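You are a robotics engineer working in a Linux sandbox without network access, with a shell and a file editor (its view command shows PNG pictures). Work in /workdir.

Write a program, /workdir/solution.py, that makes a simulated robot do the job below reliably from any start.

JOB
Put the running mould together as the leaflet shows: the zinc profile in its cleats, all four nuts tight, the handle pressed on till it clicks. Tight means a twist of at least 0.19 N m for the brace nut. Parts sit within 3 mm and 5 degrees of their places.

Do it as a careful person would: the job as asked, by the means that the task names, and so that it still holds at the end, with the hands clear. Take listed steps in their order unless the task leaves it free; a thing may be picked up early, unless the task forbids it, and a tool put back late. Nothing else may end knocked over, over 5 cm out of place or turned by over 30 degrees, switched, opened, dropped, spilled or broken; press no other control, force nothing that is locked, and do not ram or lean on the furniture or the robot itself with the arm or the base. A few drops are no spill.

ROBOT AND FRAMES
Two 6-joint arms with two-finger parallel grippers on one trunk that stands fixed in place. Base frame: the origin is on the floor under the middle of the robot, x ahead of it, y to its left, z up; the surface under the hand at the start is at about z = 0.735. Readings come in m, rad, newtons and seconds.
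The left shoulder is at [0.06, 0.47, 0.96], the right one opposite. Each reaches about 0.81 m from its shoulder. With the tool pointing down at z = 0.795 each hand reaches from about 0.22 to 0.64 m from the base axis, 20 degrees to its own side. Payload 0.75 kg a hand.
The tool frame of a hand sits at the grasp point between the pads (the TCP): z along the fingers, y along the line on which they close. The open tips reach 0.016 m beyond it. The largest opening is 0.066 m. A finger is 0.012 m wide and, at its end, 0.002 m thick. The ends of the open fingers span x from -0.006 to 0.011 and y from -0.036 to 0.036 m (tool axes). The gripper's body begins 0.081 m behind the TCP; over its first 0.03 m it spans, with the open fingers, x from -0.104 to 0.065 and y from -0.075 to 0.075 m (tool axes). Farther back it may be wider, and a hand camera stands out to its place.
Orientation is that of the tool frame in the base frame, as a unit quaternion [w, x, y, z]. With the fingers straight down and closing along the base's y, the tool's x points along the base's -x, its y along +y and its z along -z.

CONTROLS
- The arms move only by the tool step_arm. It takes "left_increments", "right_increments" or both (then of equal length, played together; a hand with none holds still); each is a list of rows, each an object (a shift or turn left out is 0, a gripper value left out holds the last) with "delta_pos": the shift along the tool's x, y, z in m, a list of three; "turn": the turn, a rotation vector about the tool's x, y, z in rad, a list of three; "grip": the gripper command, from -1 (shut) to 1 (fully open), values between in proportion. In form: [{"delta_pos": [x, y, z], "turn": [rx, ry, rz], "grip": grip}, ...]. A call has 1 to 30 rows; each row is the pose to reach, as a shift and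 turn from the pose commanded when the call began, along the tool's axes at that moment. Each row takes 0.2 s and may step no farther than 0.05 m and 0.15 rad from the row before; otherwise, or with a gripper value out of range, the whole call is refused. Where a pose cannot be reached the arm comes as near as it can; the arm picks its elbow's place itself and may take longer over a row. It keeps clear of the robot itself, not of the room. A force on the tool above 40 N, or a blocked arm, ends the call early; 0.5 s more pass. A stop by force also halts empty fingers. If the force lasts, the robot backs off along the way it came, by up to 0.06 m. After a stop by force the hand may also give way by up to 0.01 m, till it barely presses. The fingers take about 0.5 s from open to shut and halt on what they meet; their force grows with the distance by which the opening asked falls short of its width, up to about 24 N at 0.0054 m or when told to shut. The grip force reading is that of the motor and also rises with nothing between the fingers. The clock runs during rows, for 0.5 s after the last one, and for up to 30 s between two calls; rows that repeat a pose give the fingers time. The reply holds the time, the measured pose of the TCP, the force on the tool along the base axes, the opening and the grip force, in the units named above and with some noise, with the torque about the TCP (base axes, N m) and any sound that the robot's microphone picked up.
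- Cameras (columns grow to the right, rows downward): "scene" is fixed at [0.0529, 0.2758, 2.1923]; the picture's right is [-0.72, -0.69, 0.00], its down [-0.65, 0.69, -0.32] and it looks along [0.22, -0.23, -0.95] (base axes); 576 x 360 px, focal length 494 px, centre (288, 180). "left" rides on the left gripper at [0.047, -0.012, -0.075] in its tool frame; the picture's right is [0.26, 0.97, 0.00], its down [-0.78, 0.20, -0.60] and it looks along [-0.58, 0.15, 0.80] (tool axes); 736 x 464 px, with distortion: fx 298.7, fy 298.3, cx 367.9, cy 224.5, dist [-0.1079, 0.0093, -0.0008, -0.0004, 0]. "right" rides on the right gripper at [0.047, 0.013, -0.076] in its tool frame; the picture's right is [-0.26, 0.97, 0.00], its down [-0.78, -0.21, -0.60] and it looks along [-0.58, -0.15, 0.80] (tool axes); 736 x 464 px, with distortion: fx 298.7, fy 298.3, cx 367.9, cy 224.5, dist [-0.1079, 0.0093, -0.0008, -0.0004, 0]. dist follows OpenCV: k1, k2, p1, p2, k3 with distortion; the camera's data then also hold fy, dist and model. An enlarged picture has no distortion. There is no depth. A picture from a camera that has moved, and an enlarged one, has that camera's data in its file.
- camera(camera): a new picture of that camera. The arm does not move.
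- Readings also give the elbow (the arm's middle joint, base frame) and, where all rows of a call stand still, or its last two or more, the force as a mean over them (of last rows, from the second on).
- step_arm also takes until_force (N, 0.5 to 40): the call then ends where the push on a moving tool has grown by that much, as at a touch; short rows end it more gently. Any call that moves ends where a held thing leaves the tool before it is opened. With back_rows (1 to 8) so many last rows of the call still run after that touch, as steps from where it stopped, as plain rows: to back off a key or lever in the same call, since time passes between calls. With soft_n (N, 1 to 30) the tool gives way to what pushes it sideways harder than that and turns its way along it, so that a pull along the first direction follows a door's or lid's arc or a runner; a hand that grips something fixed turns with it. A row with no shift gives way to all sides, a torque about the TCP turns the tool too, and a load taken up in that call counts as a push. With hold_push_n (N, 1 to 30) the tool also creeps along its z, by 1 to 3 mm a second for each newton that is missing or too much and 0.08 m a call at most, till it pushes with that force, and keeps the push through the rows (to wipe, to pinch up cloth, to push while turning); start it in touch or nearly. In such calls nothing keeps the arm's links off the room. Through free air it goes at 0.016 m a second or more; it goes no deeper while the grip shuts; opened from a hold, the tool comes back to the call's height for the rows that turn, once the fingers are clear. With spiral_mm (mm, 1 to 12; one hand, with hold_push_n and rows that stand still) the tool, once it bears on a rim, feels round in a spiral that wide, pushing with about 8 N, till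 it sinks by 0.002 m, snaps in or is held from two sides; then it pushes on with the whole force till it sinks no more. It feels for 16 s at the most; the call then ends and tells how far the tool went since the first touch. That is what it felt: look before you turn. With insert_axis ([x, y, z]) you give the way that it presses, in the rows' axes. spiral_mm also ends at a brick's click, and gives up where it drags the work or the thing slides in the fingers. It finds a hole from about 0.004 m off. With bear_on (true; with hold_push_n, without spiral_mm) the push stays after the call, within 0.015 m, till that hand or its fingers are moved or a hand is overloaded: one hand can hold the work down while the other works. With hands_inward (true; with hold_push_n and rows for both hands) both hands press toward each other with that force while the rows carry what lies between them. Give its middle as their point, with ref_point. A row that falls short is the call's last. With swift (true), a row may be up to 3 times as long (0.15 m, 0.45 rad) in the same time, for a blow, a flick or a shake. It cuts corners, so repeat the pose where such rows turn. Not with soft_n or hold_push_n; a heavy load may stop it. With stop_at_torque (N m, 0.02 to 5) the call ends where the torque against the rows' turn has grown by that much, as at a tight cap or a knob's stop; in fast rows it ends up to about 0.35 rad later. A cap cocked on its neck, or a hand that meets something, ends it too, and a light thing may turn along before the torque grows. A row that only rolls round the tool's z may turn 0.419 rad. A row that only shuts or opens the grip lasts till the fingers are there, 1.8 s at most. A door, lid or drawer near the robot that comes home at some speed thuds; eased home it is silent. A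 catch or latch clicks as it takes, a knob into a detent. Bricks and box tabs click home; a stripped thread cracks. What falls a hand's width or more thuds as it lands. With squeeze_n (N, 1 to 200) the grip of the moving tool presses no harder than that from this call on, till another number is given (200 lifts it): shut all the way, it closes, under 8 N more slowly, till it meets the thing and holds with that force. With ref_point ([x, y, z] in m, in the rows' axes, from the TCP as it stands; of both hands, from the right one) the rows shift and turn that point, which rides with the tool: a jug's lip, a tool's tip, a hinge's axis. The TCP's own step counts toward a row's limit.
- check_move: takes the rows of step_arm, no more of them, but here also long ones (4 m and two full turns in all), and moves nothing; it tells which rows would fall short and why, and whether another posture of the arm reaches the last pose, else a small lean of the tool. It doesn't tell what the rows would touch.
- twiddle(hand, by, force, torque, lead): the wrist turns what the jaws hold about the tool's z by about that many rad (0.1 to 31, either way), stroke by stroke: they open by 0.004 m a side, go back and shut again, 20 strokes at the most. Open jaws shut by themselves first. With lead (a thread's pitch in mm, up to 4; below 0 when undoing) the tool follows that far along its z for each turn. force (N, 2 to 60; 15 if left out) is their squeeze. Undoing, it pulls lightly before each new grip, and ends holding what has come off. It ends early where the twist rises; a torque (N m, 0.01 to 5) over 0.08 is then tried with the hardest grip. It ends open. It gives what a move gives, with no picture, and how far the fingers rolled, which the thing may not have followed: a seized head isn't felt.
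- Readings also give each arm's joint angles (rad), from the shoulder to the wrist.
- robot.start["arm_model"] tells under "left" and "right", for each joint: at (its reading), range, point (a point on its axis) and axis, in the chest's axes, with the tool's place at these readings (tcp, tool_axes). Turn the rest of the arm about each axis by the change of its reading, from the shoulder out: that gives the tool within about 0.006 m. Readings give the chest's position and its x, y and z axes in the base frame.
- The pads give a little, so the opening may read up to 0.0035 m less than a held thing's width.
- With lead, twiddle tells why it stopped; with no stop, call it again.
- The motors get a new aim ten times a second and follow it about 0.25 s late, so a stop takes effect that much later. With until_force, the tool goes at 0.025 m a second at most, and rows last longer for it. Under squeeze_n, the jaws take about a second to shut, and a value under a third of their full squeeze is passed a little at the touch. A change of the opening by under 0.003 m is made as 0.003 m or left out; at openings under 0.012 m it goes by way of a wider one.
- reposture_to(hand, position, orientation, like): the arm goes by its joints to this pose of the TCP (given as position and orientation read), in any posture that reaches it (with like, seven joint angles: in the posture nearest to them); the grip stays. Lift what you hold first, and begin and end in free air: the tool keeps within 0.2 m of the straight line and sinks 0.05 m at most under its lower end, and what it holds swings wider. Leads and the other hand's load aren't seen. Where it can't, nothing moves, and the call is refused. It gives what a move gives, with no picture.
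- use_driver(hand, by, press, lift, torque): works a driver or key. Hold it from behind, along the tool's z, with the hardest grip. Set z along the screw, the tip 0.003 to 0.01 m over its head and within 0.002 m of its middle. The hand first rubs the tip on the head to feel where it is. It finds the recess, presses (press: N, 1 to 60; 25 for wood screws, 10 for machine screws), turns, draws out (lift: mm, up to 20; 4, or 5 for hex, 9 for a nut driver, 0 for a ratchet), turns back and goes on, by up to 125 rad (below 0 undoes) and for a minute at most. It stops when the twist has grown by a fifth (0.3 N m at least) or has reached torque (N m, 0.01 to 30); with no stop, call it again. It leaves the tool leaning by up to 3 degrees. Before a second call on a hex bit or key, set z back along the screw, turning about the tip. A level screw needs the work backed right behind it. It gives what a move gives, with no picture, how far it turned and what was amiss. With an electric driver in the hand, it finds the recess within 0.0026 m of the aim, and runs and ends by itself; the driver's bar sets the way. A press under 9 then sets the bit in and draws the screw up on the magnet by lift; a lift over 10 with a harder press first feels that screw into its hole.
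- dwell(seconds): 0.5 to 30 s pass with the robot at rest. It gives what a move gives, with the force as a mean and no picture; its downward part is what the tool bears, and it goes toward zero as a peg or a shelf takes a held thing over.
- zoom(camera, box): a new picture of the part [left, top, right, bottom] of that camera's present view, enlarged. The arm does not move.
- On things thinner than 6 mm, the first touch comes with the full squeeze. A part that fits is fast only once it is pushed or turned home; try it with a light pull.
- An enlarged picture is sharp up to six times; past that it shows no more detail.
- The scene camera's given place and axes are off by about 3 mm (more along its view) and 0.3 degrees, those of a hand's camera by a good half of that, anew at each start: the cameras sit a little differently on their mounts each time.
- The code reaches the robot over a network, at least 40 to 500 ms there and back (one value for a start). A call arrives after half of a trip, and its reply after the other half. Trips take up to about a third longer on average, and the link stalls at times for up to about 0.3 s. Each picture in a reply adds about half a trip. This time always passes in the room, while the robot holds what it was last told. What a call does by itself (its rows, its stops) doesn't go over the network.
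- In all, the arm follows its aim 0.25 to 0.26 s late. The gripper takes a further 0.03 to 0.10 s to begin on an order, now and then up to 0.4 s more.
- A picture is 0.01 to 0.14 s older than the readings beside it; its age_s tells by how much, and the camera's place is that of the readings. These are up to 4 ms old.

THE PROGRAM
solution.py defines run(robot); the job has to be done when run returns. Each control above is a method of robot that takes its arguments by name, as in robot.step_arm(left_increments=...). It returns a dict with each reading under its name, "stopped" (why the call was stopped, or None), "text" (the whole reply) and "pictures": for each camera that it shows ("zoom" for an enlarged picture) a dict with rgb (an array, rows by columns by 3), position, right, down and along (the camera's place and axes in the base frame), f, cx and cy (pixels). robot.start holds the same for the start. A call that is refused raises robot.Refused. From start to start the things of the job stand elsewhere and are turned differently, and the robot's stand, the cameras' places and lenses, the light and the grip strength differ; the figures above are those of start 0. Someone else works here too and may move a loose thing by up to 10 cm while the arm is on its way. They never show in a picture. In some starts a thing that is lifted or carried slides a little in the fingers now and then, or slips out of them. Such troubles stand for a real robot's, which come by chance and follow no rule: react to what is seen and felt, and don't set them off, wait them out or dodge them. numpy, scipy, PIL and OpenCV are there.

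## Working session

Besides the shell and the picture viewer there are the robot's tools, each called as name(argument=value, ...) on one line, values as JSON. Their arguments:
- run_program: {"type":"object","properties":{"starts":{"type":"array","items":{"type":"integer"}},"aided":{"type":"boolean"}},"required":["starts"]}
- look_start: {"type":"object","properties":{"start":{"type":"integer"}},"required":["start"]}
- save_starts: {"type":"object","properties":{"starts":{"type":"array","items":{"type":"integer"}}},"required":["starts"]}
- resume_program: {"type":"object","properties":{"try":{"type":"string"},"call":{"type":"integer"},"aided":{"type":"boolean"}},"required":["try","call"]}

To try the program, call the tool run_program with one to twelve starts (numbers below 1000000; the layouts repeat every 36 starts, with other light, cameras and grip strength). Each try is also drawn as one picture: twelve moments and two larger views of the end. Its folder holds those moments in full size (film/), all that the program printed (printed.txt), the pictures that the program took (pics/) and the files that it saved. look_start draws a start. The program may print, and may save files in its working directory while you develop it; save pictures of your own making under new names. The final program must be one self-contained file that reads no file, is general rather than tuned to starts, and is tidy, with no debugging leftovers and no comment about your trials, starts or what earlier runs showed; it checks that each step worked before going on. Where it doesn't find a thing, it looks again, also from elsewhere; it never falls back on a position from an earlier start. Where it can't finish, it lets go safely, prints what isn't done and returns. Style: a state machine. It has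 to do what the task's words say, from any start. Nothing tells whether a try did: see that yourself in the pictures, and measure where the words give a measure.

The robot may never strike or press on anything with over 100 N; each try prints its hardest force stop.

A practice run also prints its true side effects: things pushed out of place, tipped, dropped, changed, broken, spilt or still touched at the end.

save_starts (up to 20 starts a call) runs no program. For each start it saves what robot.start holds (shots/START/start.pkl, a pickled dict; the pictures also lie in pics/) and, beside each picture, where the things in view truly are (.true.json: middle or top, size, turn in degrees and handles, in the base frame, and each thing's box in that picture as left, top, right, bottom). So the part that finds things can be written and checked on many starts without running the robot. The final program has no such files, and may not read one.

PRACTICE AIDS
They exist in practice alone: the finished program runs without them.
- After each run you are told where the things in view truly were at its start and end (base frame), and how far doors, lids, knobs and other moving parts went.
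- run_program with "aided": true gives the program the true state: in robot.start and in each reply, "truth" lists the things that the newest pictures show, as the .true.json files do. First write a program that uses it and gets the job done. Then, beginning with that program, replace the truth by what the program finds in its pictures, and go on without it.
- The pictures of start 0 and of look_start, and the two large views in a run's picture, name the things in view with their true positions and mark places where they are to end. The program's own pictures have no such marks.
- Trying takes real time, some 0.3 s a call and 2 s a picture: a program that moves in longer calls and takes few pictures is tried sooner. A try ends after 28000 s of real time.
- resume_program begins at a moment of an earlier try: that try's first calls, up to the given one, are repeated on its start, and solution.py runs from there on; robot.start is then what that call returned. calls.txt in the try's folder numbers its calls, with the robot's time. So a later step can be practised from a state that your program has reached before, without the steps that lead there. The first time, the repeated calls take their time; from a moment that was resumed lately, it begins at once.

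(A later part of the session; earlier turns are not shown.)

```bash
cd /workdir && cat src/d_scene.py src/e_arm.py
```

```text
# ---------------------------------------------------------------- the estimate of the scene

SEEN, SURE = 0.45, 0.58  # shares of a part's edges that have to be found: to follow it, and to vouch for it


def twist_block(T, axes, about):
    """The nudge at the point 'about' that follows from a nudge of T along the given axes."""
    return np.block([[axes, np.cross(axes.T, about - T[:3, 3]).T], [np.zeros((3, 3)), axes]])


class Node:
    """A frame whose pose in its parent's frame is uncertain."""

    def __init__(self, scene, parent, local, spread):
        self.scene, self.span = scene, scene.enrol(self, 6)
        self.attach(parent, local, spread)

    def attach(self, parent, local, spread):
        self.parent, self.local = parent, local
        self.scene.fade(self.span, 0, spread)

    def loosen(self, spread, pivot=None):
        """Allows for a chance shift, and a chance turn about the pivot (in the parent's frame)."""
        root = twist_block(self.local if pivot is None else shift(pivot), np.eye(3), self.local[:3, 3]) * spread
        self.scene.covariance[self.span, self.span] += root @ root.T

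    @property
    def world(self):
        return self.local if self.parent is None else self.parent.world @ self.local

    @property
    def place(self):
        return self.world[:3, 3]

    def twists(self, about):
        if self.parent is None:
            matrix, axes = np.zeros((6, len(self.scene.covariance))), np.eye(3)
        else:
            matrix, axes = self.parent.twists(about), self.parent.world[:3, :3]
        matrix[:, self.span] = twist_block(self.world, axes, about)
        return matrix

    def correct(self, x):
        self.local = nudged(self.local, x)


class Part(Node):
    """A thing on the table. Round parts have their axis along z."""

    def __init__(self, scene, name, kind, solids):
        super().__init__(scene, None, pose(), np.zeros(6))
        self.name, self.kind, self.solids = name, kind, solids
        self.round = kind in ('pillar', 'nut', 'handle')
        self.corners = np.concatenate([solid.corners for solid in solids if not solid.backdrop])
        self.middle = (self.corners.min(0) + self.corners.max(0)) / 2
        self.radius = norm(self.corners - self.middle).max()
        self.known, self.askew, self.step, self.ferried, self.fumbled = False, False, None, 0, 0

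    @property
    def centre(self):
        return carry(self.world, self.middle)

    @property
    def body(self):
        return self.solids, self.world

    @property
    def held(self):
        return any(self.parent is arm.hand for arm in self.scene.arms)

    @property
    def riders(self):
        """The parts that are fitted onto this one, or onto those."""
        direct = [part for part in self.scene.parts if part.known and part.parent is self and self.kind != 'board']
        return direct + [rider for part in direct for rider in part.riders]

    def move_to(self, parent, T, spread):
        self.attach(parent, inv(parent.world) @ T, spread)
        self.known, self.askew = True, False

    def lose(self):
        """Keeps the pose only as a hint where to look."""
        self.attach(None, self.world, np.zeros(6))
        self.known = False


class Scene:
    """All uncertain frames and their joint covariance."""

    def __init__(self):
        self.members, self.parts, self.arms = [], [], []
        self.covariance = np.zeros((0, 0))
        self.random = np.random.default_rng(0)

    def enrol(self, member, size):
        self.members.append(member)
        self.covariance = np.pad(self.covariance, (0, size))
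        return slice(len(self.covariance) - size, len(self.covariance))

    def add(self, name, kind, solids):
        self.parts.append(Part(self, name, kind, solids))
        return self.parts[-1]

    def named(self, name):
        return next(part for part in self.parts if part.name == name)

    def fade(self, span, kept, spread):
        self.covariance[span] *= kept
        self.covariance[:, span] *= kept
        self.covariance[span, span] += (1 - kept ** 2) * np.diag(spread ** 2)

    def correct(self, x):
        for member in self.members:
            if x[member.span].any():
                member.correct(x[member.span])

    def snapshot(self):
        return self.covariance.copy(), [dict(vars(member)) for member in self.members]

    def restore(self, snapshot):
        self.covariance = snapshot[0].copy()
        for member, state in zip(self.members, snapshot[1]):
            vars(member).update(state)

    def bodies(self, picture, without=()):
        """All that may show in the picture."""
        parts = [part.body for part in self.parts if part.known and part not in without]
        return parts + [TRUNK] + (picture.blockers or [body for arm in self.arms for body in arm.bodies()])

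    def outline(self, picture, parts, most=260):
        return Outline(picture, [part.body for part in parts], self.bodies(picture, parts), most)

    def doubt(self, node, base, about):
        """Root of the covariance of the node's pose against the base's, and the gain that maps it to all states."""
        relative = node.twists(about) - base.twists(about)
        root = np.linalg.cholesky(relative @ self.covariance @ relative.T + 1e-12 * np.eye(6))
        return root, np.linalg.solve(root, relative @ self.covariance).T

    def fit(self, picture, part, least=SEEN, along=None):
        """Corrects the estimate by the edges of the part and of those along with it, which are its riders unless given.

        The edges of a group count less, as it has some play. Gives the share of them found, or None if out of view.
        """
        parts = [part] + (part.riders if along is None else along)
        outline = self.outline(picture, parts)
        play = (0.15 if len(parts) == 1 else 1.5 if part.kind == 'board' else 0.3) * MM
        if len(outline) < 12:
            return None
        root, gain = self.doubt(part, picture.anchor, part.place)
        u = self.search(outline, part.world, root)
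        self.correct(gain @ u)
        share, information = 0.0, None
        for attempt, reach in enumerate((5, 3, 3)):
            if attempt == 1 or (attempt == 0 and norm(outline.slopes(part.world) @ root @ u) > 2 * len(outline) ** 0.5):
                outline = self.outline(picture, parts)
            if len(outline) < 12:
                share = None
                break
            step, information, share = self.refine(outline, part.world, root, u, reach, play)
            self.correct(gain @ step)
            u = u + step
        if share is None or share < least or norm(u) > 7:
            self.correct(-gain @ u)
            return share and min(share, least / 2)
        self.covariance -= gain @ (np.eye(6) - np.linalg.inv(information)) @ gain.T
        return share

    def search(self, outline, T, root):
        """The best-scoring correction, in standard deviations, from ever narrower random trials."""
        slopes = outline.slopes(T) @ root
        mean, cloud = np.zeros(6), np.eye(6) * 1.5
        for _ in range(9):
            width = np.sqrt(np.mean(np.sum((slopes @ cloud) ** 2, 1)))
            if width < 1.5:
                break
            trials = mean + self.random.standard_normal((400, 6)) @ cloud.T
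            trials[0] = mean
            scores = outline.scores(nudged(T, trials @ root.T), np.clip(width / 3, 1.5, 12))
            best = trials[np.argsort(0.002 * np.sum(trials ** 2, 1) - scores)[:24]]
            weights = np.linspace(1, 0.05, len(best)) ** 2
            mean = np.average(best, 0, weights)
            cloud = np.linalg.cholesky(1.2 * np.cov(best.T, aweights=weights) + 0.05 * cloud @ cloud.T)
        return mean

    @staticmethod
    def refine(outline, T, root, u, reach, play):
        """A robust least-squares step from u, the information that it rests on, and the share of edge that agrees."""
        found, clear = outline.match(T, reach)
        slopes = outline.slopes(T)
        noise = np.hypot(0.3, play * norm(slopes[:, :3]))
        slopes, step = slopes @ root, np.zeros(6)
        for width in np.linspace(reach / 2, 0, 7):
            agreeing = clear / (1 + ((found - slopes @ step) / np.maximum(width, 2.5 * noise)) ** 2) ** 2
            weights = agreeing / noise ** 2 / max(2, agreeing.sum() / 20)
            information = np.eye(6) + (slopes.T * weights) @ slopes
            step = np.linalg.solve(information, (slopes.T * weights) @ found - u)
        return step, information, np.mean(clear * (np.abs(found - slopes @ step) < np.maximum(1.2, 3 * noise)))

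    def absorb(self, picture):
        """Fits every known part to the picture, the best-anchored first. Gives the share of edge found for each."""
        eye, shares = picture.pose[:3, 3], {}
        parts = sorted((part for part in self.parts if part.known), key=lambda part: -part.radius / norm(part.centre - eye))
        riders = [rider for part in parts for rider in part.riders]
        for part in sorted(parts, key=lambda part: (part.kind != 'board', not part.riders)):
            if part not in riders:
                shares[part] = self.fit(picture, part)
                if part.riders and (shares[part] or 0) >= SEEN:
                    for member in (other for other in parts if other is part or other in part.riders):
                        shares.setdefault(member, self.fit(picture, member, along=[]))
        return shares

# ---------------------------------------------------------------- the arms

LINKS = np.array([(0, 0, 0), (0, 0, 0), (0.06, 0, 0.3), (0, 0, 0.3), (0, 0, 0), (0, 0, 0)])
WRIST_TO_TOOL = 0.1997
LOWEST = np.array([-0.9, -1.6, 0.5, -2.4, -1.7, -2.85])
HIGHEST = np.array([1.9, 1.21, 2.9, 2.4, 2.1, 2.85])
STRAIGHT = 0.25  # the wrist does no work while it is bent by less than this
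HOME = np.array([0.0, -0.25, 1.8, 0.0, 1.55, 0.0])
SAG = np.array([0.5, 26, 5, 0, 1, 0]) * 1e-3  # a joint rests within its FRICTION of this far from its aim
FRICTION = np.array([2.5, 21.5, 4, 1, 1, 2]) * 1e-3
LEARN = 0.4
TOUCH, OVERLOAD = 2.5, 18  # N, upward on the tool
DOWN = spin(Y, np.pi)
OPEN, UNLIMITED = 0.066, 200  # the widest opening, and the squeeze that lifts any limit on it


class Arm:
    """An arm: its kinematics with the errors learnt so far, and moves that allow for its joints' friction."""

    def __init__(self, rig, scene, side):
        self.rig, self.scene, self.side = rig, scene, side
        start, sign = rig.robot.start, 1 if side == 'right' else -1
        self.sign = sign
        self.shoulder = np.array(start['chest position']) + (0.06, -0.47 * sign, 0)
        self.axes = np.array([sign * Z, Y, Y, sign * Z, Y, sign * Z])
        self.errors, self.span = np.zeros(9), scene.enrol(self, 9)
        self.hand = Node(scene, self, pose(), sigmas(0.5, 0.12))
        self.q = None
        self.read(start)
        self.lens_place = carry(inv(self.reading), start['pictures'][side]['position'])
        self.camera = Node(scene, self.hand, pose(), np.zeros(6))
        self.forget()
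        self.view = Picture(start['pictures'][side], self)
        self.aim, self.synced = self.q.copy(), False
        self.sag = SAG
        self.load_width, self.squeeze = 0, UNLIMITED
        scene.arms.append(self)

    def forget(self):
        """Takes the errors of the joints, of the shoulder's place and of the camera's mount to be unknown."""
        self.correct(-self.errors)
        self.scene.fade(self.span, 0, np.r_[np.array([0.6, 0.5, 0.6, 2, 2.2, 3]) * DEG, np.full(3, 3.5 * MM)])
        self.camera.attach(self.hand, shift(self.lens_place), sigmas(1.8, 0.3))

    def frames(self, q):
        """The frames of the six joints and of the tool, without the errors."""
        frames = [shift(self.shoulder)]
        for k in range(6):
            frames.append(frames[-1] @ shift(LINKS[k]) @ spin(self.axes[k], q[..., k]))
        return frames[1:] + [frames[-1] @ shift(WRIST_TO_TOOL * Z)]

    def solve(self, T, like=None):
        """Joint angles for a pose of the tool, without the errors; NaN beyond reach.

        The wrist bends the same way as in the joint angles 'like', or else the way that suits best.
        """
        wrist = T[..., :3, 3] - T[..., :3, 2] * WRIST_TO_TOOL - self.shoulder
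        upper, fore, kink = norm(LINKS[2]), norm(LINKS[3]), np.arctan2(LINKS[2, 0], LINKS[2, 2])
        cosine = (norm(wrist) ** 2 - upper ** 2 - fore ** 2) / (2 * upper * fore)
        bend = np.arccos(np.clip(cosine, -1, 1))
        swing = np.arctan2(wrist[..., 1], wrist[..., 0])
        pitch = (np.arctan2(norm(wrist[..., :2]), wrist[..., 2]) - kink
                 - np.arctan2(fore * np.sin(bend), upper + fore * np.cos(bend)))
        rest = inv(spin(Z, swing) @ spin(Y, pitch + bend + kink)) @ T
        sign = self.sign
        q = np.stack([sign * swing, pitch, bend + kink, sign * np.arctan2(rest[..., 1, 2], rest[..., 0, 2]),
                      np.arccos(np.clip(rest[..., 2, 2], -1, 1)), sign * np.arctan2(rest[..., 2, 1], -rest[..., 2, 0])], -1)
        q = np.where(np.abs(cosine)[..., None] > 1, np.nan, q)
        flipped = q * (1, 1, 1, 1, -1, 1) - np.pi * np.sign(q) * (0, 0, 0, 1, 0, 1)
        flip = self.margin(q) < np.minimum(self.margin(flipped), 0.3) if like is None else like[..., 4] < 0
        return np.where(np.asarray(flip)[..., None], flipped, q)

    def tool_at(self, q):
        return shift(self.errors[6:]) @ self.frames(q + self.errors[:6])[-1] @ self.hand.local

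    def joints_for(self, T, like=None):
        return self.solve(shift(-self.errors[6:]) @ T @ inv(self.hand.local), like) - self.errors[:6]

    @staticmethod
    def margin(q):
        """How far the joints are from their limits; negative beyond them."""
        limits = np.minimum(q - LOWEST, HIGHEST - q).min(-1)
        return np.nan_to_num(np.minimum(limits, np.abs(q[..., 4]) - STRAIGHT), nan=-1.0)

    def read(self, reply):
        w, x, y, z = reply[self.side + '_orientation']
        self.reading = pose(Rotation.from_quat([x, y, z, w]).as_matrix(), reply[self.side + '_position'])
        self.width = reply[self.side + '_width']
        self.force, self.moment = np.array(reply[self.side + '_wrist_force']), np.array(reply[self.side + '_moment'])
        rough = np.delete(reply[self.side + '_joint angles'], 2)
        q = self.solve(self.reading, rough)
        q = q if np.all(np.abs(q - rough) < 0.05) else rough
        if self.q is not None:
            kept = np.exp(-np.sum(np.maximum(np.abs(q - self.q) - 0.002, 0)) / 1.2)
            self.scene.fade(self.hand.span, kept, sigmas(0.5, 0.12))
            self.hand.local = nudged(pose(), kept * offset(pose(), self.hand.local))
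        self.q = q
        self.remainder = inv(self.frames(q)[-1]) @ self.reading
        self.correct(np.zeros(9))

    def correct(self, x):
        self.errors = self.errors + x
        self.joints = shift(self.errors[6:]) @ np.array(self.frames(self.q + self.errors[:6]))
        self.world = self.joints[-1] @ self.remainder

    def twists(self, about):
        axes = np.einsum('kij,kj->ki', self.joints[:6, :3, :3], self.axes)
        matrix = np.zeros((6, len(self.scene.covariance)))
        matrix[:, self.span] = np.c_[np.c_[np.cross(axes, about - self.joints[:6, :3, 3]), axes].T, np.eye(6)[:, :3]]
        return matrix

    @property
    def tool(self):
        return self.hand.world

    @property
    def load(self):
        return next((part for part in self.scene.parts if part.parent is self.hand), None)

    def bodies(self):
        tool = self.tool
        fingers = [(FINGERS[side], tool @ shift(side * self.width / 2 * Y)) for side in (-1, 1)]
        return fingers + [(PALM, tool), ([FOREARM], self.joints[2])]

    def send(self, aims, width=None, **options):
        """Commands these joint angles, a row for each."""
        for first in range(0, len(aims), 30):
            chunk = np.array(aims[first:first + 30])
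            steps = inv(self.frames(self.aim)[-1]) @ self.frames(chunk)[-1]
            rows = [{'delta_pos': step[:3, 3].tolist(), 'turn': turn_of(step).tolist()} for step in steps]
            if width is not None:
                for row in rows:
                    row['grip'] = float(np.clip(2 * width / OPEN - 1, -1, 1))
            reply = self.rig.call('step_arm', **{self.side + '_increments': rows}, **options)
            self.aim = chunk[-1]
            if reply['stopped']:
                self.lose_aim()
            part = self.load
            if part and self.width < 0.4 * self.load_width:
                part.lose()
                raise Failed('the %s slipped out of the fingers' % part.name)
            if reply['stopped']:
                break
        return reply

    def lose_aim(self):
        self.aim, self.synced = self.q - SAG, False

    def sync(self):
        """Commands the aim outright, as increments drift and a stop loses it. The hand has to be in free air."""
        if not self.synced:
            self.aim = np.clip(self.q - SAG - FRICTION, LOWEST - 0.1, HIGHEST + 0.05)
        T = self.frames(self.aim)[-1]
        self.rig.call('reposture_to', hand=self.side, position=T[:3, 3].tolist(),
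                      orientation=np.roll(Rotation.from_matrix(T[:3, :3]).as_quat(), 1).tolist(),
                      like=np.insert(self.aim, 2, 0).tolist())
        self.synced = True

    def paced(self, aims, pace):
        """The same way from the present aim, in rows of at most pace metres."""
        rows, last = [], self.aim
        for aim in aims:
            trace = self.frames(last + np.linspace(0, 1, 9)[:, None] * (aim - last))[-1]
            steps = offset(trace[:-1], trace[1:])
            count = int(np.ceil(8 * max(norm(steps[:, :3]).max() / pace, norm(steps[:, 3:]).max() / 0.13, 1e-3)))
            rows += [last + (aim - last) * (k + 1) / count for k in range(count)]
            last = aim
        return rows

    def follow(self, path, pace=0.04, width=None, **options):
        """Goes through these joint angles, each commanded beyond by what its friction will hold back."""
        aims, last, resting = [], self.q, self.q
        lag = np.clip(self.q - self.aim, self.sag - FRICTION, self.sag + FRICTION)
        for q in path:
            moving = np.abs(q - resting) > 8e-4
            before, lag = lag, np.where(moving, self.sag - np.sign(q - resting) * FRICTION, lag)
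            aims += [last - lag, q - lag] if np.abs(lag - before).max() > 0.01 else [q - lag]
            last, resting = q, np.where(moving, q, resting)
        aims = self.paced(aims, pace)
        return self.send(aims + aims[-1:], width, **options)

    def glide(self, goal, pace=0.01, width=None, **options):
        """Takes the tool along a straight line to the goal."""
        whole = offset(self.tool, goal)
        count = int(np.ceil(norm(whole[:3]) / pace + 1e-6))
        path = self.joints_for(nudged(self.tool, np.outer(np.arange(1, count + 1) / count, whole)), self.q)
        if self.margin(path[-1]) < -0.15 or np.isnan(path).any():
            raise Failed('out of the %s hand\'s reach' % self.side)
        return self.follow(path, 2 * pace, width, **options)

    def rise(self, height):
        """Takes the tool straight up, as far towards this height as it reaches."""
        goals = shift(np.outer(np.linspace(height, 0, 12), Z)) @ self.tool
        self.glide(goals[np.argmax(self.margin(self.joints_for(goals, self.q)) > min(self.margin(self.q), 0) - 0.05)])

    def edge(self, goal, point, free=True):
        """One small step that brings a point of the tool's frame to where the goal puts it, by the surest joints.

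        In free air, and wherever it bears on nothing, the joints' sag is learnt from how far they went.
        """
        here = carry(self.tool, point)
        weights = 1 / sigmas((0.25, 0.25, 0.6), (0.5, 0.5, 0.2))
        wanted = np.r_[carry(goal, point) - here, offset(self.tool, goal)[3:]] * weights
        slopes = self.twists(here)[:, self.span][:, :6] * weights[:, None]
        choices = []
        for shoulder, elbow in itertools.product((0, 1), (0, 1)):
            used = slopes * (1, shoulder, elbow, 1, 1, 1)
            change = np.linalg.solve(used.T @ used + np.eye(6) / 0.025 ** 2, used.T @ wanted)
            reverses = change[1] * (self.q - self.aim - self.sag)[1] > 0
            choices.append((np.sum((used @ change - wanted) ** 2) + 0.5 * shoulder + 2.5 * elbow + 5 * reverses, change))
        change = min(choices, key=lambda choice: choice[0])[1]
        way = np.sign(change) * (np.abs(change) > np.array([0.6, 0.5, 1, 1, 1, 1.5]) * 1e-3)
        aim = np.where(way, self.q + change - self.sag + way * FRICTION, self.aim)
        if not self.send(self.paced([aim], 0.015))['stopped'] and (free or self.force[2] < TOUCH):
            lag = self.q - self.aim
            sag = self.sag + LEARN * np.abs(way) * np.clip(lag - self.sag + way * FRICTION, -0.01, 0.01)
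            self.sag = np.clip(sag, SAG - 0.02, SAG + 0.02)

    def settle(self, goal, point, within, tries=8):
        """Edges until a point of the tool's frame is where the goal puts it. Gives the miss, with height counting less."""
        for attempt in range(tries + 1):
            miss = norm((carry(goal, point) - carry(self.tool, point)) * (1, 1, 0.4))
            if attempt == tries or self.force[2] > OVERLOAD or (miss < within and norm(offset(self.tool, goal)[3:] * (1, 1, 2.5)) < 1 * DEG):
                return miss
            self.edge(goal, point)

    def grip(self, width, squeeze=UNLIMITED):
        options = {} if squeeze == self.squeeze else {'squeeze_n': squeeze}
        self.squeeze = squeeze
        self.send([self.aim] * 3, width, **options)


class Overhead:
    """The fixed camera above the table."""

    def __init__(self, rig, scene):
        self.side, self.scene, self.reading = 'scene', scene, pose()
        self.lens_place = np.array(rig.robot.start['pictures']['scene']['position'])
        self.camera = Node(scene, None, shift(self.lens_place), sigmas((3, 3, 6), 0.3))


class Rig:
    """The robot with both arms; every reply updates their readings."""

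    def __init__(self, robot, scene):
        self.robot, self.clicks = robot, 0
        self.left, self.right = self.arms = [Arm(self, scene, side) for side in ('left', 'right')]
        self.overhead = Overhead(self, scene)

    def call(self, control, **arguments):
        reply = getattr(self.robot, control)(**arguments)
        self.clicks += any(sound in reply['text'].partition('heard')[2] for sound in ('click', 'snap'))
        for arm in self.arms:
            if arm.side + '_position' in reply:
                arm.read(reply)
        return reply

    def other(self, arm):
        return self.left if arm is self.right else self.right

    def photograph(self, arm):
        return Picture(self.call('camera', camera=arm.side)['pictures'][arm.side], arm)

    def enlarge(self, arm, point, radius):
        """An enlarged picture of what lies within the radius of the point."""
        view = arm.view
        half = view.size * np.clip(radius * view.focal[1] / norm(point - arm.camera.place) / view.size[1], 0.085, 0.49)
        middle = np.clip(view.project(point), half, view.size - half)
        area = np.r_[middle - half, middle + half].astype(int).tolist()
        return Picture(self.call('zoom', camera=arm.side, box=area)['pictures']['zoom'], arm)
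```

```bash
cd /workdir && cat src/f_space.py; sed -n 1,200p src/g_eyes.py
```

```text
# ---------------------------------------------------------------- free space and paths

def skin(solids, spacing):
    """Points on the pieces' surfaces, about spacing mm apart."""
    points = []
    for a, b, c in np.concatenate([solid.triangles for solid in solids]):
        steps = np.linspace(0, 1, int(max(norm(b - a), norm(c - a)) / (spacing * MM) * 1.5) + 2)
        u, v = (w.reshape(-1, 1) for w in np.meshgrid(steps, steps))
        points.append((a + u * (b - a) + v * (c - a))[(u + v)[:, 0] < 1.001])
    points = np.concatenate([solid.corners for solid in solids] + points)
    return points[np.unique(np.round(points / (spacing * MM)), axis=0, return_index=True)[1]]


FINGER_SKIN = {side: np.concatenate([skin(FINGERS[side][:1], 5), skin(FINGERS[side][1:], 10)]) for side in (-1, 1)}
PALM_SKIN = np.concatenate([skin(PALM[:2] + [CAMERA_CASE], 11), skin(PALM[2:], 30)])
FOREARM_SKIN = skin([FOREARM], 35)


def gaps(points, bodies, standing=True, far=0.04):
    """Least distance, up to 'far', of each set of points from the bodies. Standing bodies reach down to the floor."""
    flat = points.reshape(-1, 3)
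    gap = np.full(len(flat), far)

    def beyond(subset, corners):
        low, high = corners.min(0) - standing * Z, corners.max(0)
        distance = np.maximum(low - flat[subset], flat[subset] - high).max(1)
        return subset[distance < gap[subset]], distance[distance < gap[subset]]

    for solids, T in bodies:
        pieces = [carry(T, solid.corners) for solid in solids]
        top = max(corners[:, 2].max() for corners in pieces)
        near = beyond(np.flatnonzero(flat[:, 2] < top + far), np.concatenate(pieces))[0]
        for solid, corners in zip(solids, pieces):
            subset, distance = beyond(near, corners)
            if len(subset):
                planes = solid.planes @ inv(T)
                planes = planes[(planes[:, 2] > -0.3) | (not standing)]
                distance = np.maximum(distance, (flat[subset] @ planes[:, :3].T + planes[:, 3]).max(1))
                gap[subset] = np.minimum(gap[subset], distance)
    return gap.reshape(points.shape[:-1]).min(-1)


def hand_room(T, width, obstacles, far=0.04):
    """The hand's least distance from the obstacles at each of these poses of the tool."""
    fingers = np.concatenate([FINGER_SKIN[side] + side * width / 2 * Y for side in (-1, 1)])
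    return np.minimum(gaps(carry(T, fingers), obstacles, far=far), gaps(carry(T, PALM_SKIN), obstacles, far=far) - 5 * MM)


class Space:
    """Tells where a hand has room, and takes it there."""

    def __init__(self, rig, scene):
        self.rig, self.scene = rig, scene

    def obstacles(self, without=()):
        return [TRUNK] + [part.body for part in self.scene.parts if part.known and not part.held and part not in without]

    @staticmethod
    def room(arm, q, width, obstacles, load=None, far=0.04):
        """The arm's least distance, up to 'far', from the obstacles at each of these sets of joint angles."""
        result = []
        for first in range(0, len(q), 200):
            some = q[first:first + 200]
            tool = arm.tool_at(some)
            rooms = [hand_room(tool, width, obstacles, far),
                     gaps(carry(arm.frames(some)[2], FOREARM_SKIN), obstacles, far=far) - 5 * MM]
            result.append(np.min(rooms if load is None else rooms + [gaps(carry(tool, load), obstacles, far=far)], 0))
        return np.concatenate(result) if result else np.zeros(0)

    def apart(self, arm, q, other_q=None):
        """The arm's least distance from the other arm at each of these sets of joint angles."""
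        other = self.rig.other(arm)
        other_q = other.q if other_q is None else other_q
        tool = other.tool_at(other_q)
        bodies = [(FINGERS[side], tool @ shift(side * OPEN / 2 * Y)) for side in (-1, 1)]
        bodies += [(PALM + [CAMERA_CASE], tool), ([FOREARM], other.frames(other_q)[2])]
        bodies += [(other.load.solids, tool @ other.load.local)] if other.load else []
        points = np.concatenate([PALM_SKIN] + [FINGER_SKIN[side][::4] + side * OPEN / 2 * Y for side in (-1, 1)])
        points = np.concatenate([carry(arm.tool_at(q), points), carry(arm.frames(q)[2], FOREARM_SKIN)], 1)
        return gaps(points, bodies, standing=False)

    @staticmethod
    def raised(arm, q, rise):
        """Joint angles that lift the tool by rise, and draw it towards the shoulder as far as the reach demands."""
        T = shift(rise * Z) @ arm.tool_at(q)
        inward = unit((arm.shoulder - T[:3, 3] + T[:3, 2] * WRIST_TO_TOOL) * (1, 1, 0))
        q = arm.joints_for(shift(np.outer(np.arange(0, 0.2, 0.002), inward)) @ T, q)
        q = q[np.argmax(np.nan_to_num(q[:, 2]) >= LOWEST[2])]
        return np.clip(q, LOWEST - 0.05, HIGHEST + 0.05)

    @staticmethod
    def bridged(stops):
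        """The same stops, with two more wherever the wrist passes through straight, so that it does so alone."""
        result = stops[:1]
        for a, b in zip(stops, stops[1:]):
            if a[4] * b[4] < 0:
                middle = a + (b - a) * a[4] / (a[4] - b[4])
                result += [middle + np.sign(end[4]) * STRAIGHT * np.eye(6)[4] for end in (a, b)]
            result.append(b)
        return np.array(result)

    def ways(self, arm, goal):
        """Stops on the way to these joint angles: none, then ever higher ones, then detours, which have to be better."""
        ends, random = (arm.q, goal), self.scene.random
        yield [], 0
        for height in (0.88, 0.93, 0.98, 1.03, 1.08):
            yield [self.raised(arm, q, max(height - arm.tool_at(q)[2, 3], 0)) for q in ends], 0
        for _ in range(80):
            first, last = (self.raised(arm, q, random.uniform(0, 0.2)) for q in ends)
            middle = np.average([first, last, HOME], 0, random.uniform(size=3)) + random.normal(0, 0.25, 6)
            if arm.margin(middle) > 0:
                yield [first, middle, last], 6 * MM

    def route(self, arm, goal):
        """The plainest way to these joint angles that is well clear of everything."""
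        ends = arm.tool_at(np.array([arm.q, goal]))
        load = carry(arm.load.local, skin(arm.load.solids, 10)) if arm.load else None
        obstacles, best = self.obstacles(), (-np.inf, None)
        for stops, handicap in self.ways(arm, goal):
            if best[0] >= -handicap:
                break
            if np.isnan(stops).any():
                continue
            stops = self.bridged([arm.q] + stops + [goal])
            way = np.concatenate([np.linspace(a, b, int(np.abs(b - a).max() / 0.04) + 2) for a, b in zip(stops, stops[1:])])
            room = np.minimum(self.room(arm, way, arm.width, obstacles, load), self.apart(arm, way))
            strayed = norm(arm.tool_at(way)[:, None, :2, 3] - ends[:, :2, 3])
            wanted = np.minimum(room[[0, -1]] + 0.3 * strayed - 2 * MM, 0.022).min(1)
            best = max(best, ((room - wanted).min(), list(stops[1:])), key=lambda choice: choice[0])
        if best[0] < -0.014 or self.apart(arm, goal[None])[0] < 5 * MM:
            raise Failed('no free way for the %s hand' % arm.side)
        return best[1]

    def travel(self, arm, goal, width=None):
        """Takes the hand through free air to these joint angles."""
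        for _ in range(3):
            if not arm.synced:
                arm.sync()
            arm.sag = SAG
            reply = arm.follow(self.route(arm, goal), *((0.025, None) if arm.load else (0.04, width)))
            if not reply['stopped'] and np.abs(arm.q - goal).max() < 0.06:
                return
            arm.synced = False
        raise Failed('the %s hand did not get to its place' % arm.side)

    def park(self, but=None):
        """Takes the hands out of the way, the one that is nearer to its rest first."""
        for arm in sorted(self.rig.arms, key=lambda arm: norm(arm.tool[:3, 3] - arm.tool_at(HOME)[:3, 3])):
            if arm is not but and np.abs(arm.q - HOME).max() > 0.1:
                self.travel(arm, HOME)



# ---------------------------------------------------------------- looking

BOARD_TOP = 0.744
BOARD_HALF = np.array([0.1795, 0.45])
FLOOR = [box((-2000, 2000), (-2000, 2000), (700, 734), 'board', True)], pose()
FLAT = sigmas((1, 1, 0.02), (0.01, 0.01, 0.6))
# Where the large parts stand in the kit, on the board: x, y and z in mm, and the heading in degrees.
KIT = {'slipper': (-5.5, 70, 0, 0), 'stock': (89.6, -251, 0, 0), 'zinc': (4.6, -295.7, 0, 0),
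       'long brace': (94.6, 300.5, 8, 91), 'short brace': (34.6, 300.5, 8, 88)}
# Views of the board's left half: the point in mm, the distance in m, and slant, bearing and lean in degrees.
SURVEY = [((20, 220), 0.47, 10, 35, 0), ((-90, 70), 0.34, 15, 10, 15), ((130, 110), 0.36, 35, -30, -10),
          ((130, 400), 0.33, 25, 50, 0), ((-90, 430), 0.30, 0, -25, 15), ((-110, 260), 0.30, 5, 85, -15),
          ((120, 270), 0.28, 45, 0, 12), ((-20, 90), 0.30, 25, -70, 0)]


def attitude(bearing, tilt, lean=0.0):
    """The tool turned to a bearing, then tilted with its camera underneath, then leant sideways."""
    return spin(Z, bearing) @ spin(Y, -np.asarray(tilt)) @ spin(X, lean) @ DOWN


def bearing_of(way):
    return np.arctan2(way[..., 1], way[..., 0])


def tints(colours):
    """How much these log colours, taken against the board's, are like those of a nut, a pillar and the handle."""
    red, blue = colours[:, 0] - colours[:, 1], colours[:, 2] - colours[:, 1]
    warmth, handle = red + 0.4 * blue, np.clip((red - 0.55) / 0.15, 0, 1)
    return np.array([np.clip((-warmth - 0.05) / 0.05, 0, 1),
                     np.clip((warmth - 0.07) / 0.06, 0, 1) * (1 - handle) * (blue < -0.5 * red), handle])


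class Eyes:
    """Points the hand cameras, and keeps the scene up to date with what they see."""

    def __init__(self, rig, scene, space):
        self.rig, self.scene, self.space = rig, scene, space
        self.board = scene.named('board')

    def viewpoint(self, arm, point, distance, slant, bearing, lean=0.0, sight=13 * DEG, clear=None, others=()):
        """Joint angles for a view of the point that is as near to the one described as reach and room allow.

        The line of sight slants from the vertical, and passes the fingers at the angle 'sight' to the tool's axis.
        With 'clear', nothing farther than that from the point may block it.
        'Others' are joint angles that the other arm is going to have.
        """
        scale, tilted, turned = combinations((1, 0.85, 0.7, 1.2, 1.45), np.arange(-30, 31, 10) * DEG,
                                             np.arange(-90, 91, 15) * DEG)
        T = attitude(bearing_of(point - arm.shoulder) + bearing + turned, slant - sight + tilted, lean)
        T = shift(point) @ T @ shift(-arm.lens_place - np.outer(scale * distance, (-np.sin(sight), 0, np.cos(sight))))
        q = arm.joints_for(T)
        usable, obstacles = arm.margin(q) > 0.1, self.space.obstacles()
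        if clear is not None:
            ways = unit(carry(T, arm.lens_place) - point)
            bodies = obstacles + self.rig.other(arm).bodies()
            for start in point + 0.008 * np.array([X, -X, Y, -Y]):
                usable &= np.isinf(cast(bodies, start, ways, clear)[0])
        order = np.argsort(2 * np.abs(np.log(scale)) + 2 * np.abs(tilted) + 1.5 * np.abs(turned) + (q[:, 4] < 0))
        q = q[order[usable[order]]]
        for first in range(0, len(q), 12):
            some = q[first:first + 12]
            rooms = [self.space.apart(arm, some, other) for other in [self.rig.other(arm).q, *others]]
            free = np.min(rooms + [self.space.room(arm, some, OPEN, obstacles)], 0) > 0.025
            if free.any():
                return some[free][0]
        return None

    def take_to(self, arm, q, width=None):
        """Takes an empty hand to a viewpoint, if there is one. Gives whether it got there."""
        if q is None:
            return False
        try:
            self.space.travel(arm, q, width)
        except Failed:
            return False
        return True

    def picture(self, arm, point=None, radius=0.03):
        return self.rig.photograph(arm) if point is None else self.rig.enlarge(arm, point, radius)

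    def look(self, arm, point=None, radius=0.03):
        """Fits the scene to a new picture, enlarged if a point is given."""
        picture = self.picture(arm, point, radius)
        return picture, self.scene.absorb(picture)

    def sees(self, look, part, spread, pivot=None):
        """Whether the look shows the part; None if it is out of view. It may have strayed by many spreads."""
        picture, shares = look
        if shares.get(part) is None or shares[part] >= SEEN:
            return shares.get(part) and True
        covariance = self.scene.covariance.copy()
        for scale in (3, 8):
            part.loosen(scale * spread, pivot)
            if (self.scene.fit(picture, part, SEEN + 0.1) or 0) >= SEEN + 0.1:
                return True
        self.scene.covariance = covariance
        return False

    def watch_from_side(self, arm, point, others):
        """Points the other hand's camera at the place where this arm works. Gives that hand, if it has a view."""
        other = self.rig.other(arm)
        q = None if other.load else self.viewpoint(other, point, 0.3, 65 * DEG, 0, clear=0.025, others=others)
        return other if self.take_to(other, q) else None

    def views(self, point, distance, angles):
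        """Takes the nearer hand to views of the point, one for each slant and bearing, and yields that hand."""
        arm = self.rig.left if point[1] > 0 else self.rig.right
        for slant, bearing in angles:
            for arm in (arm, self.rig.other(arm)):
                self.space.park(but=arm)
                q = self.viewpoint(arm, point, distance, slant * DEG, bearing * DEG, clear=0.03)
                if self.take_to(arm, q):
                    yield arm
                    break

    # ------------------------------------------------------------ how things rest

    def ground(self, points):
        """Height of the board or the table under these points."""
        local = carry(inv(self.board.world), points)
        return self.board.place[2] - 9 * MM * np.any(np.abs(local[..., :2]) > BOARD_HALF, -1)

    def rested(self, part, T):
        """These poses of a part, lowered or raised until it lies on the board or the table."""
        corners = carry(T, part.corners)
        return shift(np.multiply.outer((self.ground(corners) - corners[..., 2]).max(-1), Z)) @ T

    def relief(self, without=()):
        """A function that gives the height of whatever is known to lie under some points."""
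        cell, corner, counts, eye = 0.003, np.array([0.05, -0.8]), np.array([300, 540]), np.array([0.5, 0, 100])
        cells = np.indices(counts).reshape(2, -1).T
        rays = unit(np.c_[corner + cell * cells, np.full(len(cells), BOARD_TOP)] - eye)
        depth = cast(self.space.obstacles(without)[1:], eye, rays)[0]
        heights = np.maximum(eye[2] + depth * rays[:, 2], self.board.place[2] - 9 * MM).reshape(counts)

        def under(points):
            index = np.clip(((points[..., :2] - corner) / cell + 0.5).astype(int), 0, counts - 1)
            return heights[index[..., 0], index[..., 1]]

        return under

    def settled(self, part, T):
        """The pose that a part comes to rest in when it is let go in pose T."""
        return self.rested(part, levelled(T) if angle_between(T[:3, 2], Z) < 45 * DEG else T)

    # ------------------------------------------------------------ finding things

    def lock_on(self, picture):
        """Fits a camera that may be far off to the board and all that is on it. Gives whether they then agree."""
        scene = self.scene
        best = (0, before := scene.snapshot())
        for _ in range(5):
            scene.restore(before)
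            scene.fit(picture, self.board, along=[part for part in scene.parts if part.known and part is not self.board])
            shares = {part.kind: share for part, share in scene.absorb(picture).items() if share is not None}
            score = np.mean([shares.get('board', 0)] * 3 + list(shares.values()))
            best = max(best, (score, scene.snapshot()), key=lambda entry: entry[0])
            if score > 0.8 and shares.get('slipper', 1) > 0.7:
                break
        scene.restore(best[1] if best[0] > 0.55 else before)
        return best[0] > 0.55

    def lay_out_kit(self):
        """Expects the large parts in their places in the kit."""
        for name, (x, y, z, yaw) in KIT.items():
            part = self.scene.named(name)
            part.attach(self.board, shift(np.array([x, y, z]) * MM) @ spin(Z, yaw * DEG),
                        sigmas((2, 2, 0.05), (0.03, 1 if name == 'zinc' else 0.03, 1.5)))
            part.known = True

    def find_board(self):
        """Slides a drawing of the board and its parts over the overhead picture until their colours agree."""
        picture = self.rig.photograph(self.rig.overhead)
        board, camera = self.board, picture.pose[:3, 3]
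        board.local, board.known = shift((0.45, 0, BOARD_TOP)), True
        grid = combinations(np.arange(-0.19, 0.25, 0.012), np.arange(-0.52, 0.52, 0.012), [0]).T
        rays = unit(carry(board.world, grid) - camera)
        depth, colour = cast([part.body for part in self.scene.parts if part.known], camera, rays)
        met = np.isfinite(depth)
        points, colour = carry(inv(board.world), camera + rays[met] * depth[met, None]), tinted(colour[met])
        x, y, yaw = combinations(np.arange(0.25, 0.66, 0.012), np.arange(-0.24, 0.25, 0.012),
                                 np.arange(-12, 13, 4) * DEG)
        poses = shift(np.c_[x, y, np.full(len(x), BOARD_TOP)]) @ spin(Z, yaw)
        cells = combinations(np.arange(2, picture.size[0], 4), np.arange(2, picture.size[1], 4)).T
        blockers = self.scene.bodies(picture, self.scene.parts)
        free = np.isinf(cast(blockers, camera, picture.rays(cells))[0]).reshape(picture.size // 4).T
        scores = []
        for some in np.array_split(poses, 100):
            uv = picture.pixels(carry(inv(picture.pose) @ some, points))
            weight = cv2.remap(np.float32(free), np.float32(uv / 4), None, cv2.INTER_NEAREST)[..., None]
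            seen, expected = (v - np.sum(v * weight, 1, keepdims=True) / (weight.sum(1, keepdims=True) + 1)
                              for v in (tinted(np.log(picture.sample(uv, 2))), colour))
            both, first, second = (np.sum(v * weight, (1, 2)) for v in (seen * expected, seen ** 2, expected ** 2))
            scores.append(both / np.sqrt(first * second + 1e3))
        board.attach(None, poses[np.argmax(np.concatenate(scores))], sigmas((15, 15, 1), (0.02, 0.02, 2)))
        board.known = self.lock_on(picture)
        if not board.known:
            raise Failed('the board is not to be seen')
```

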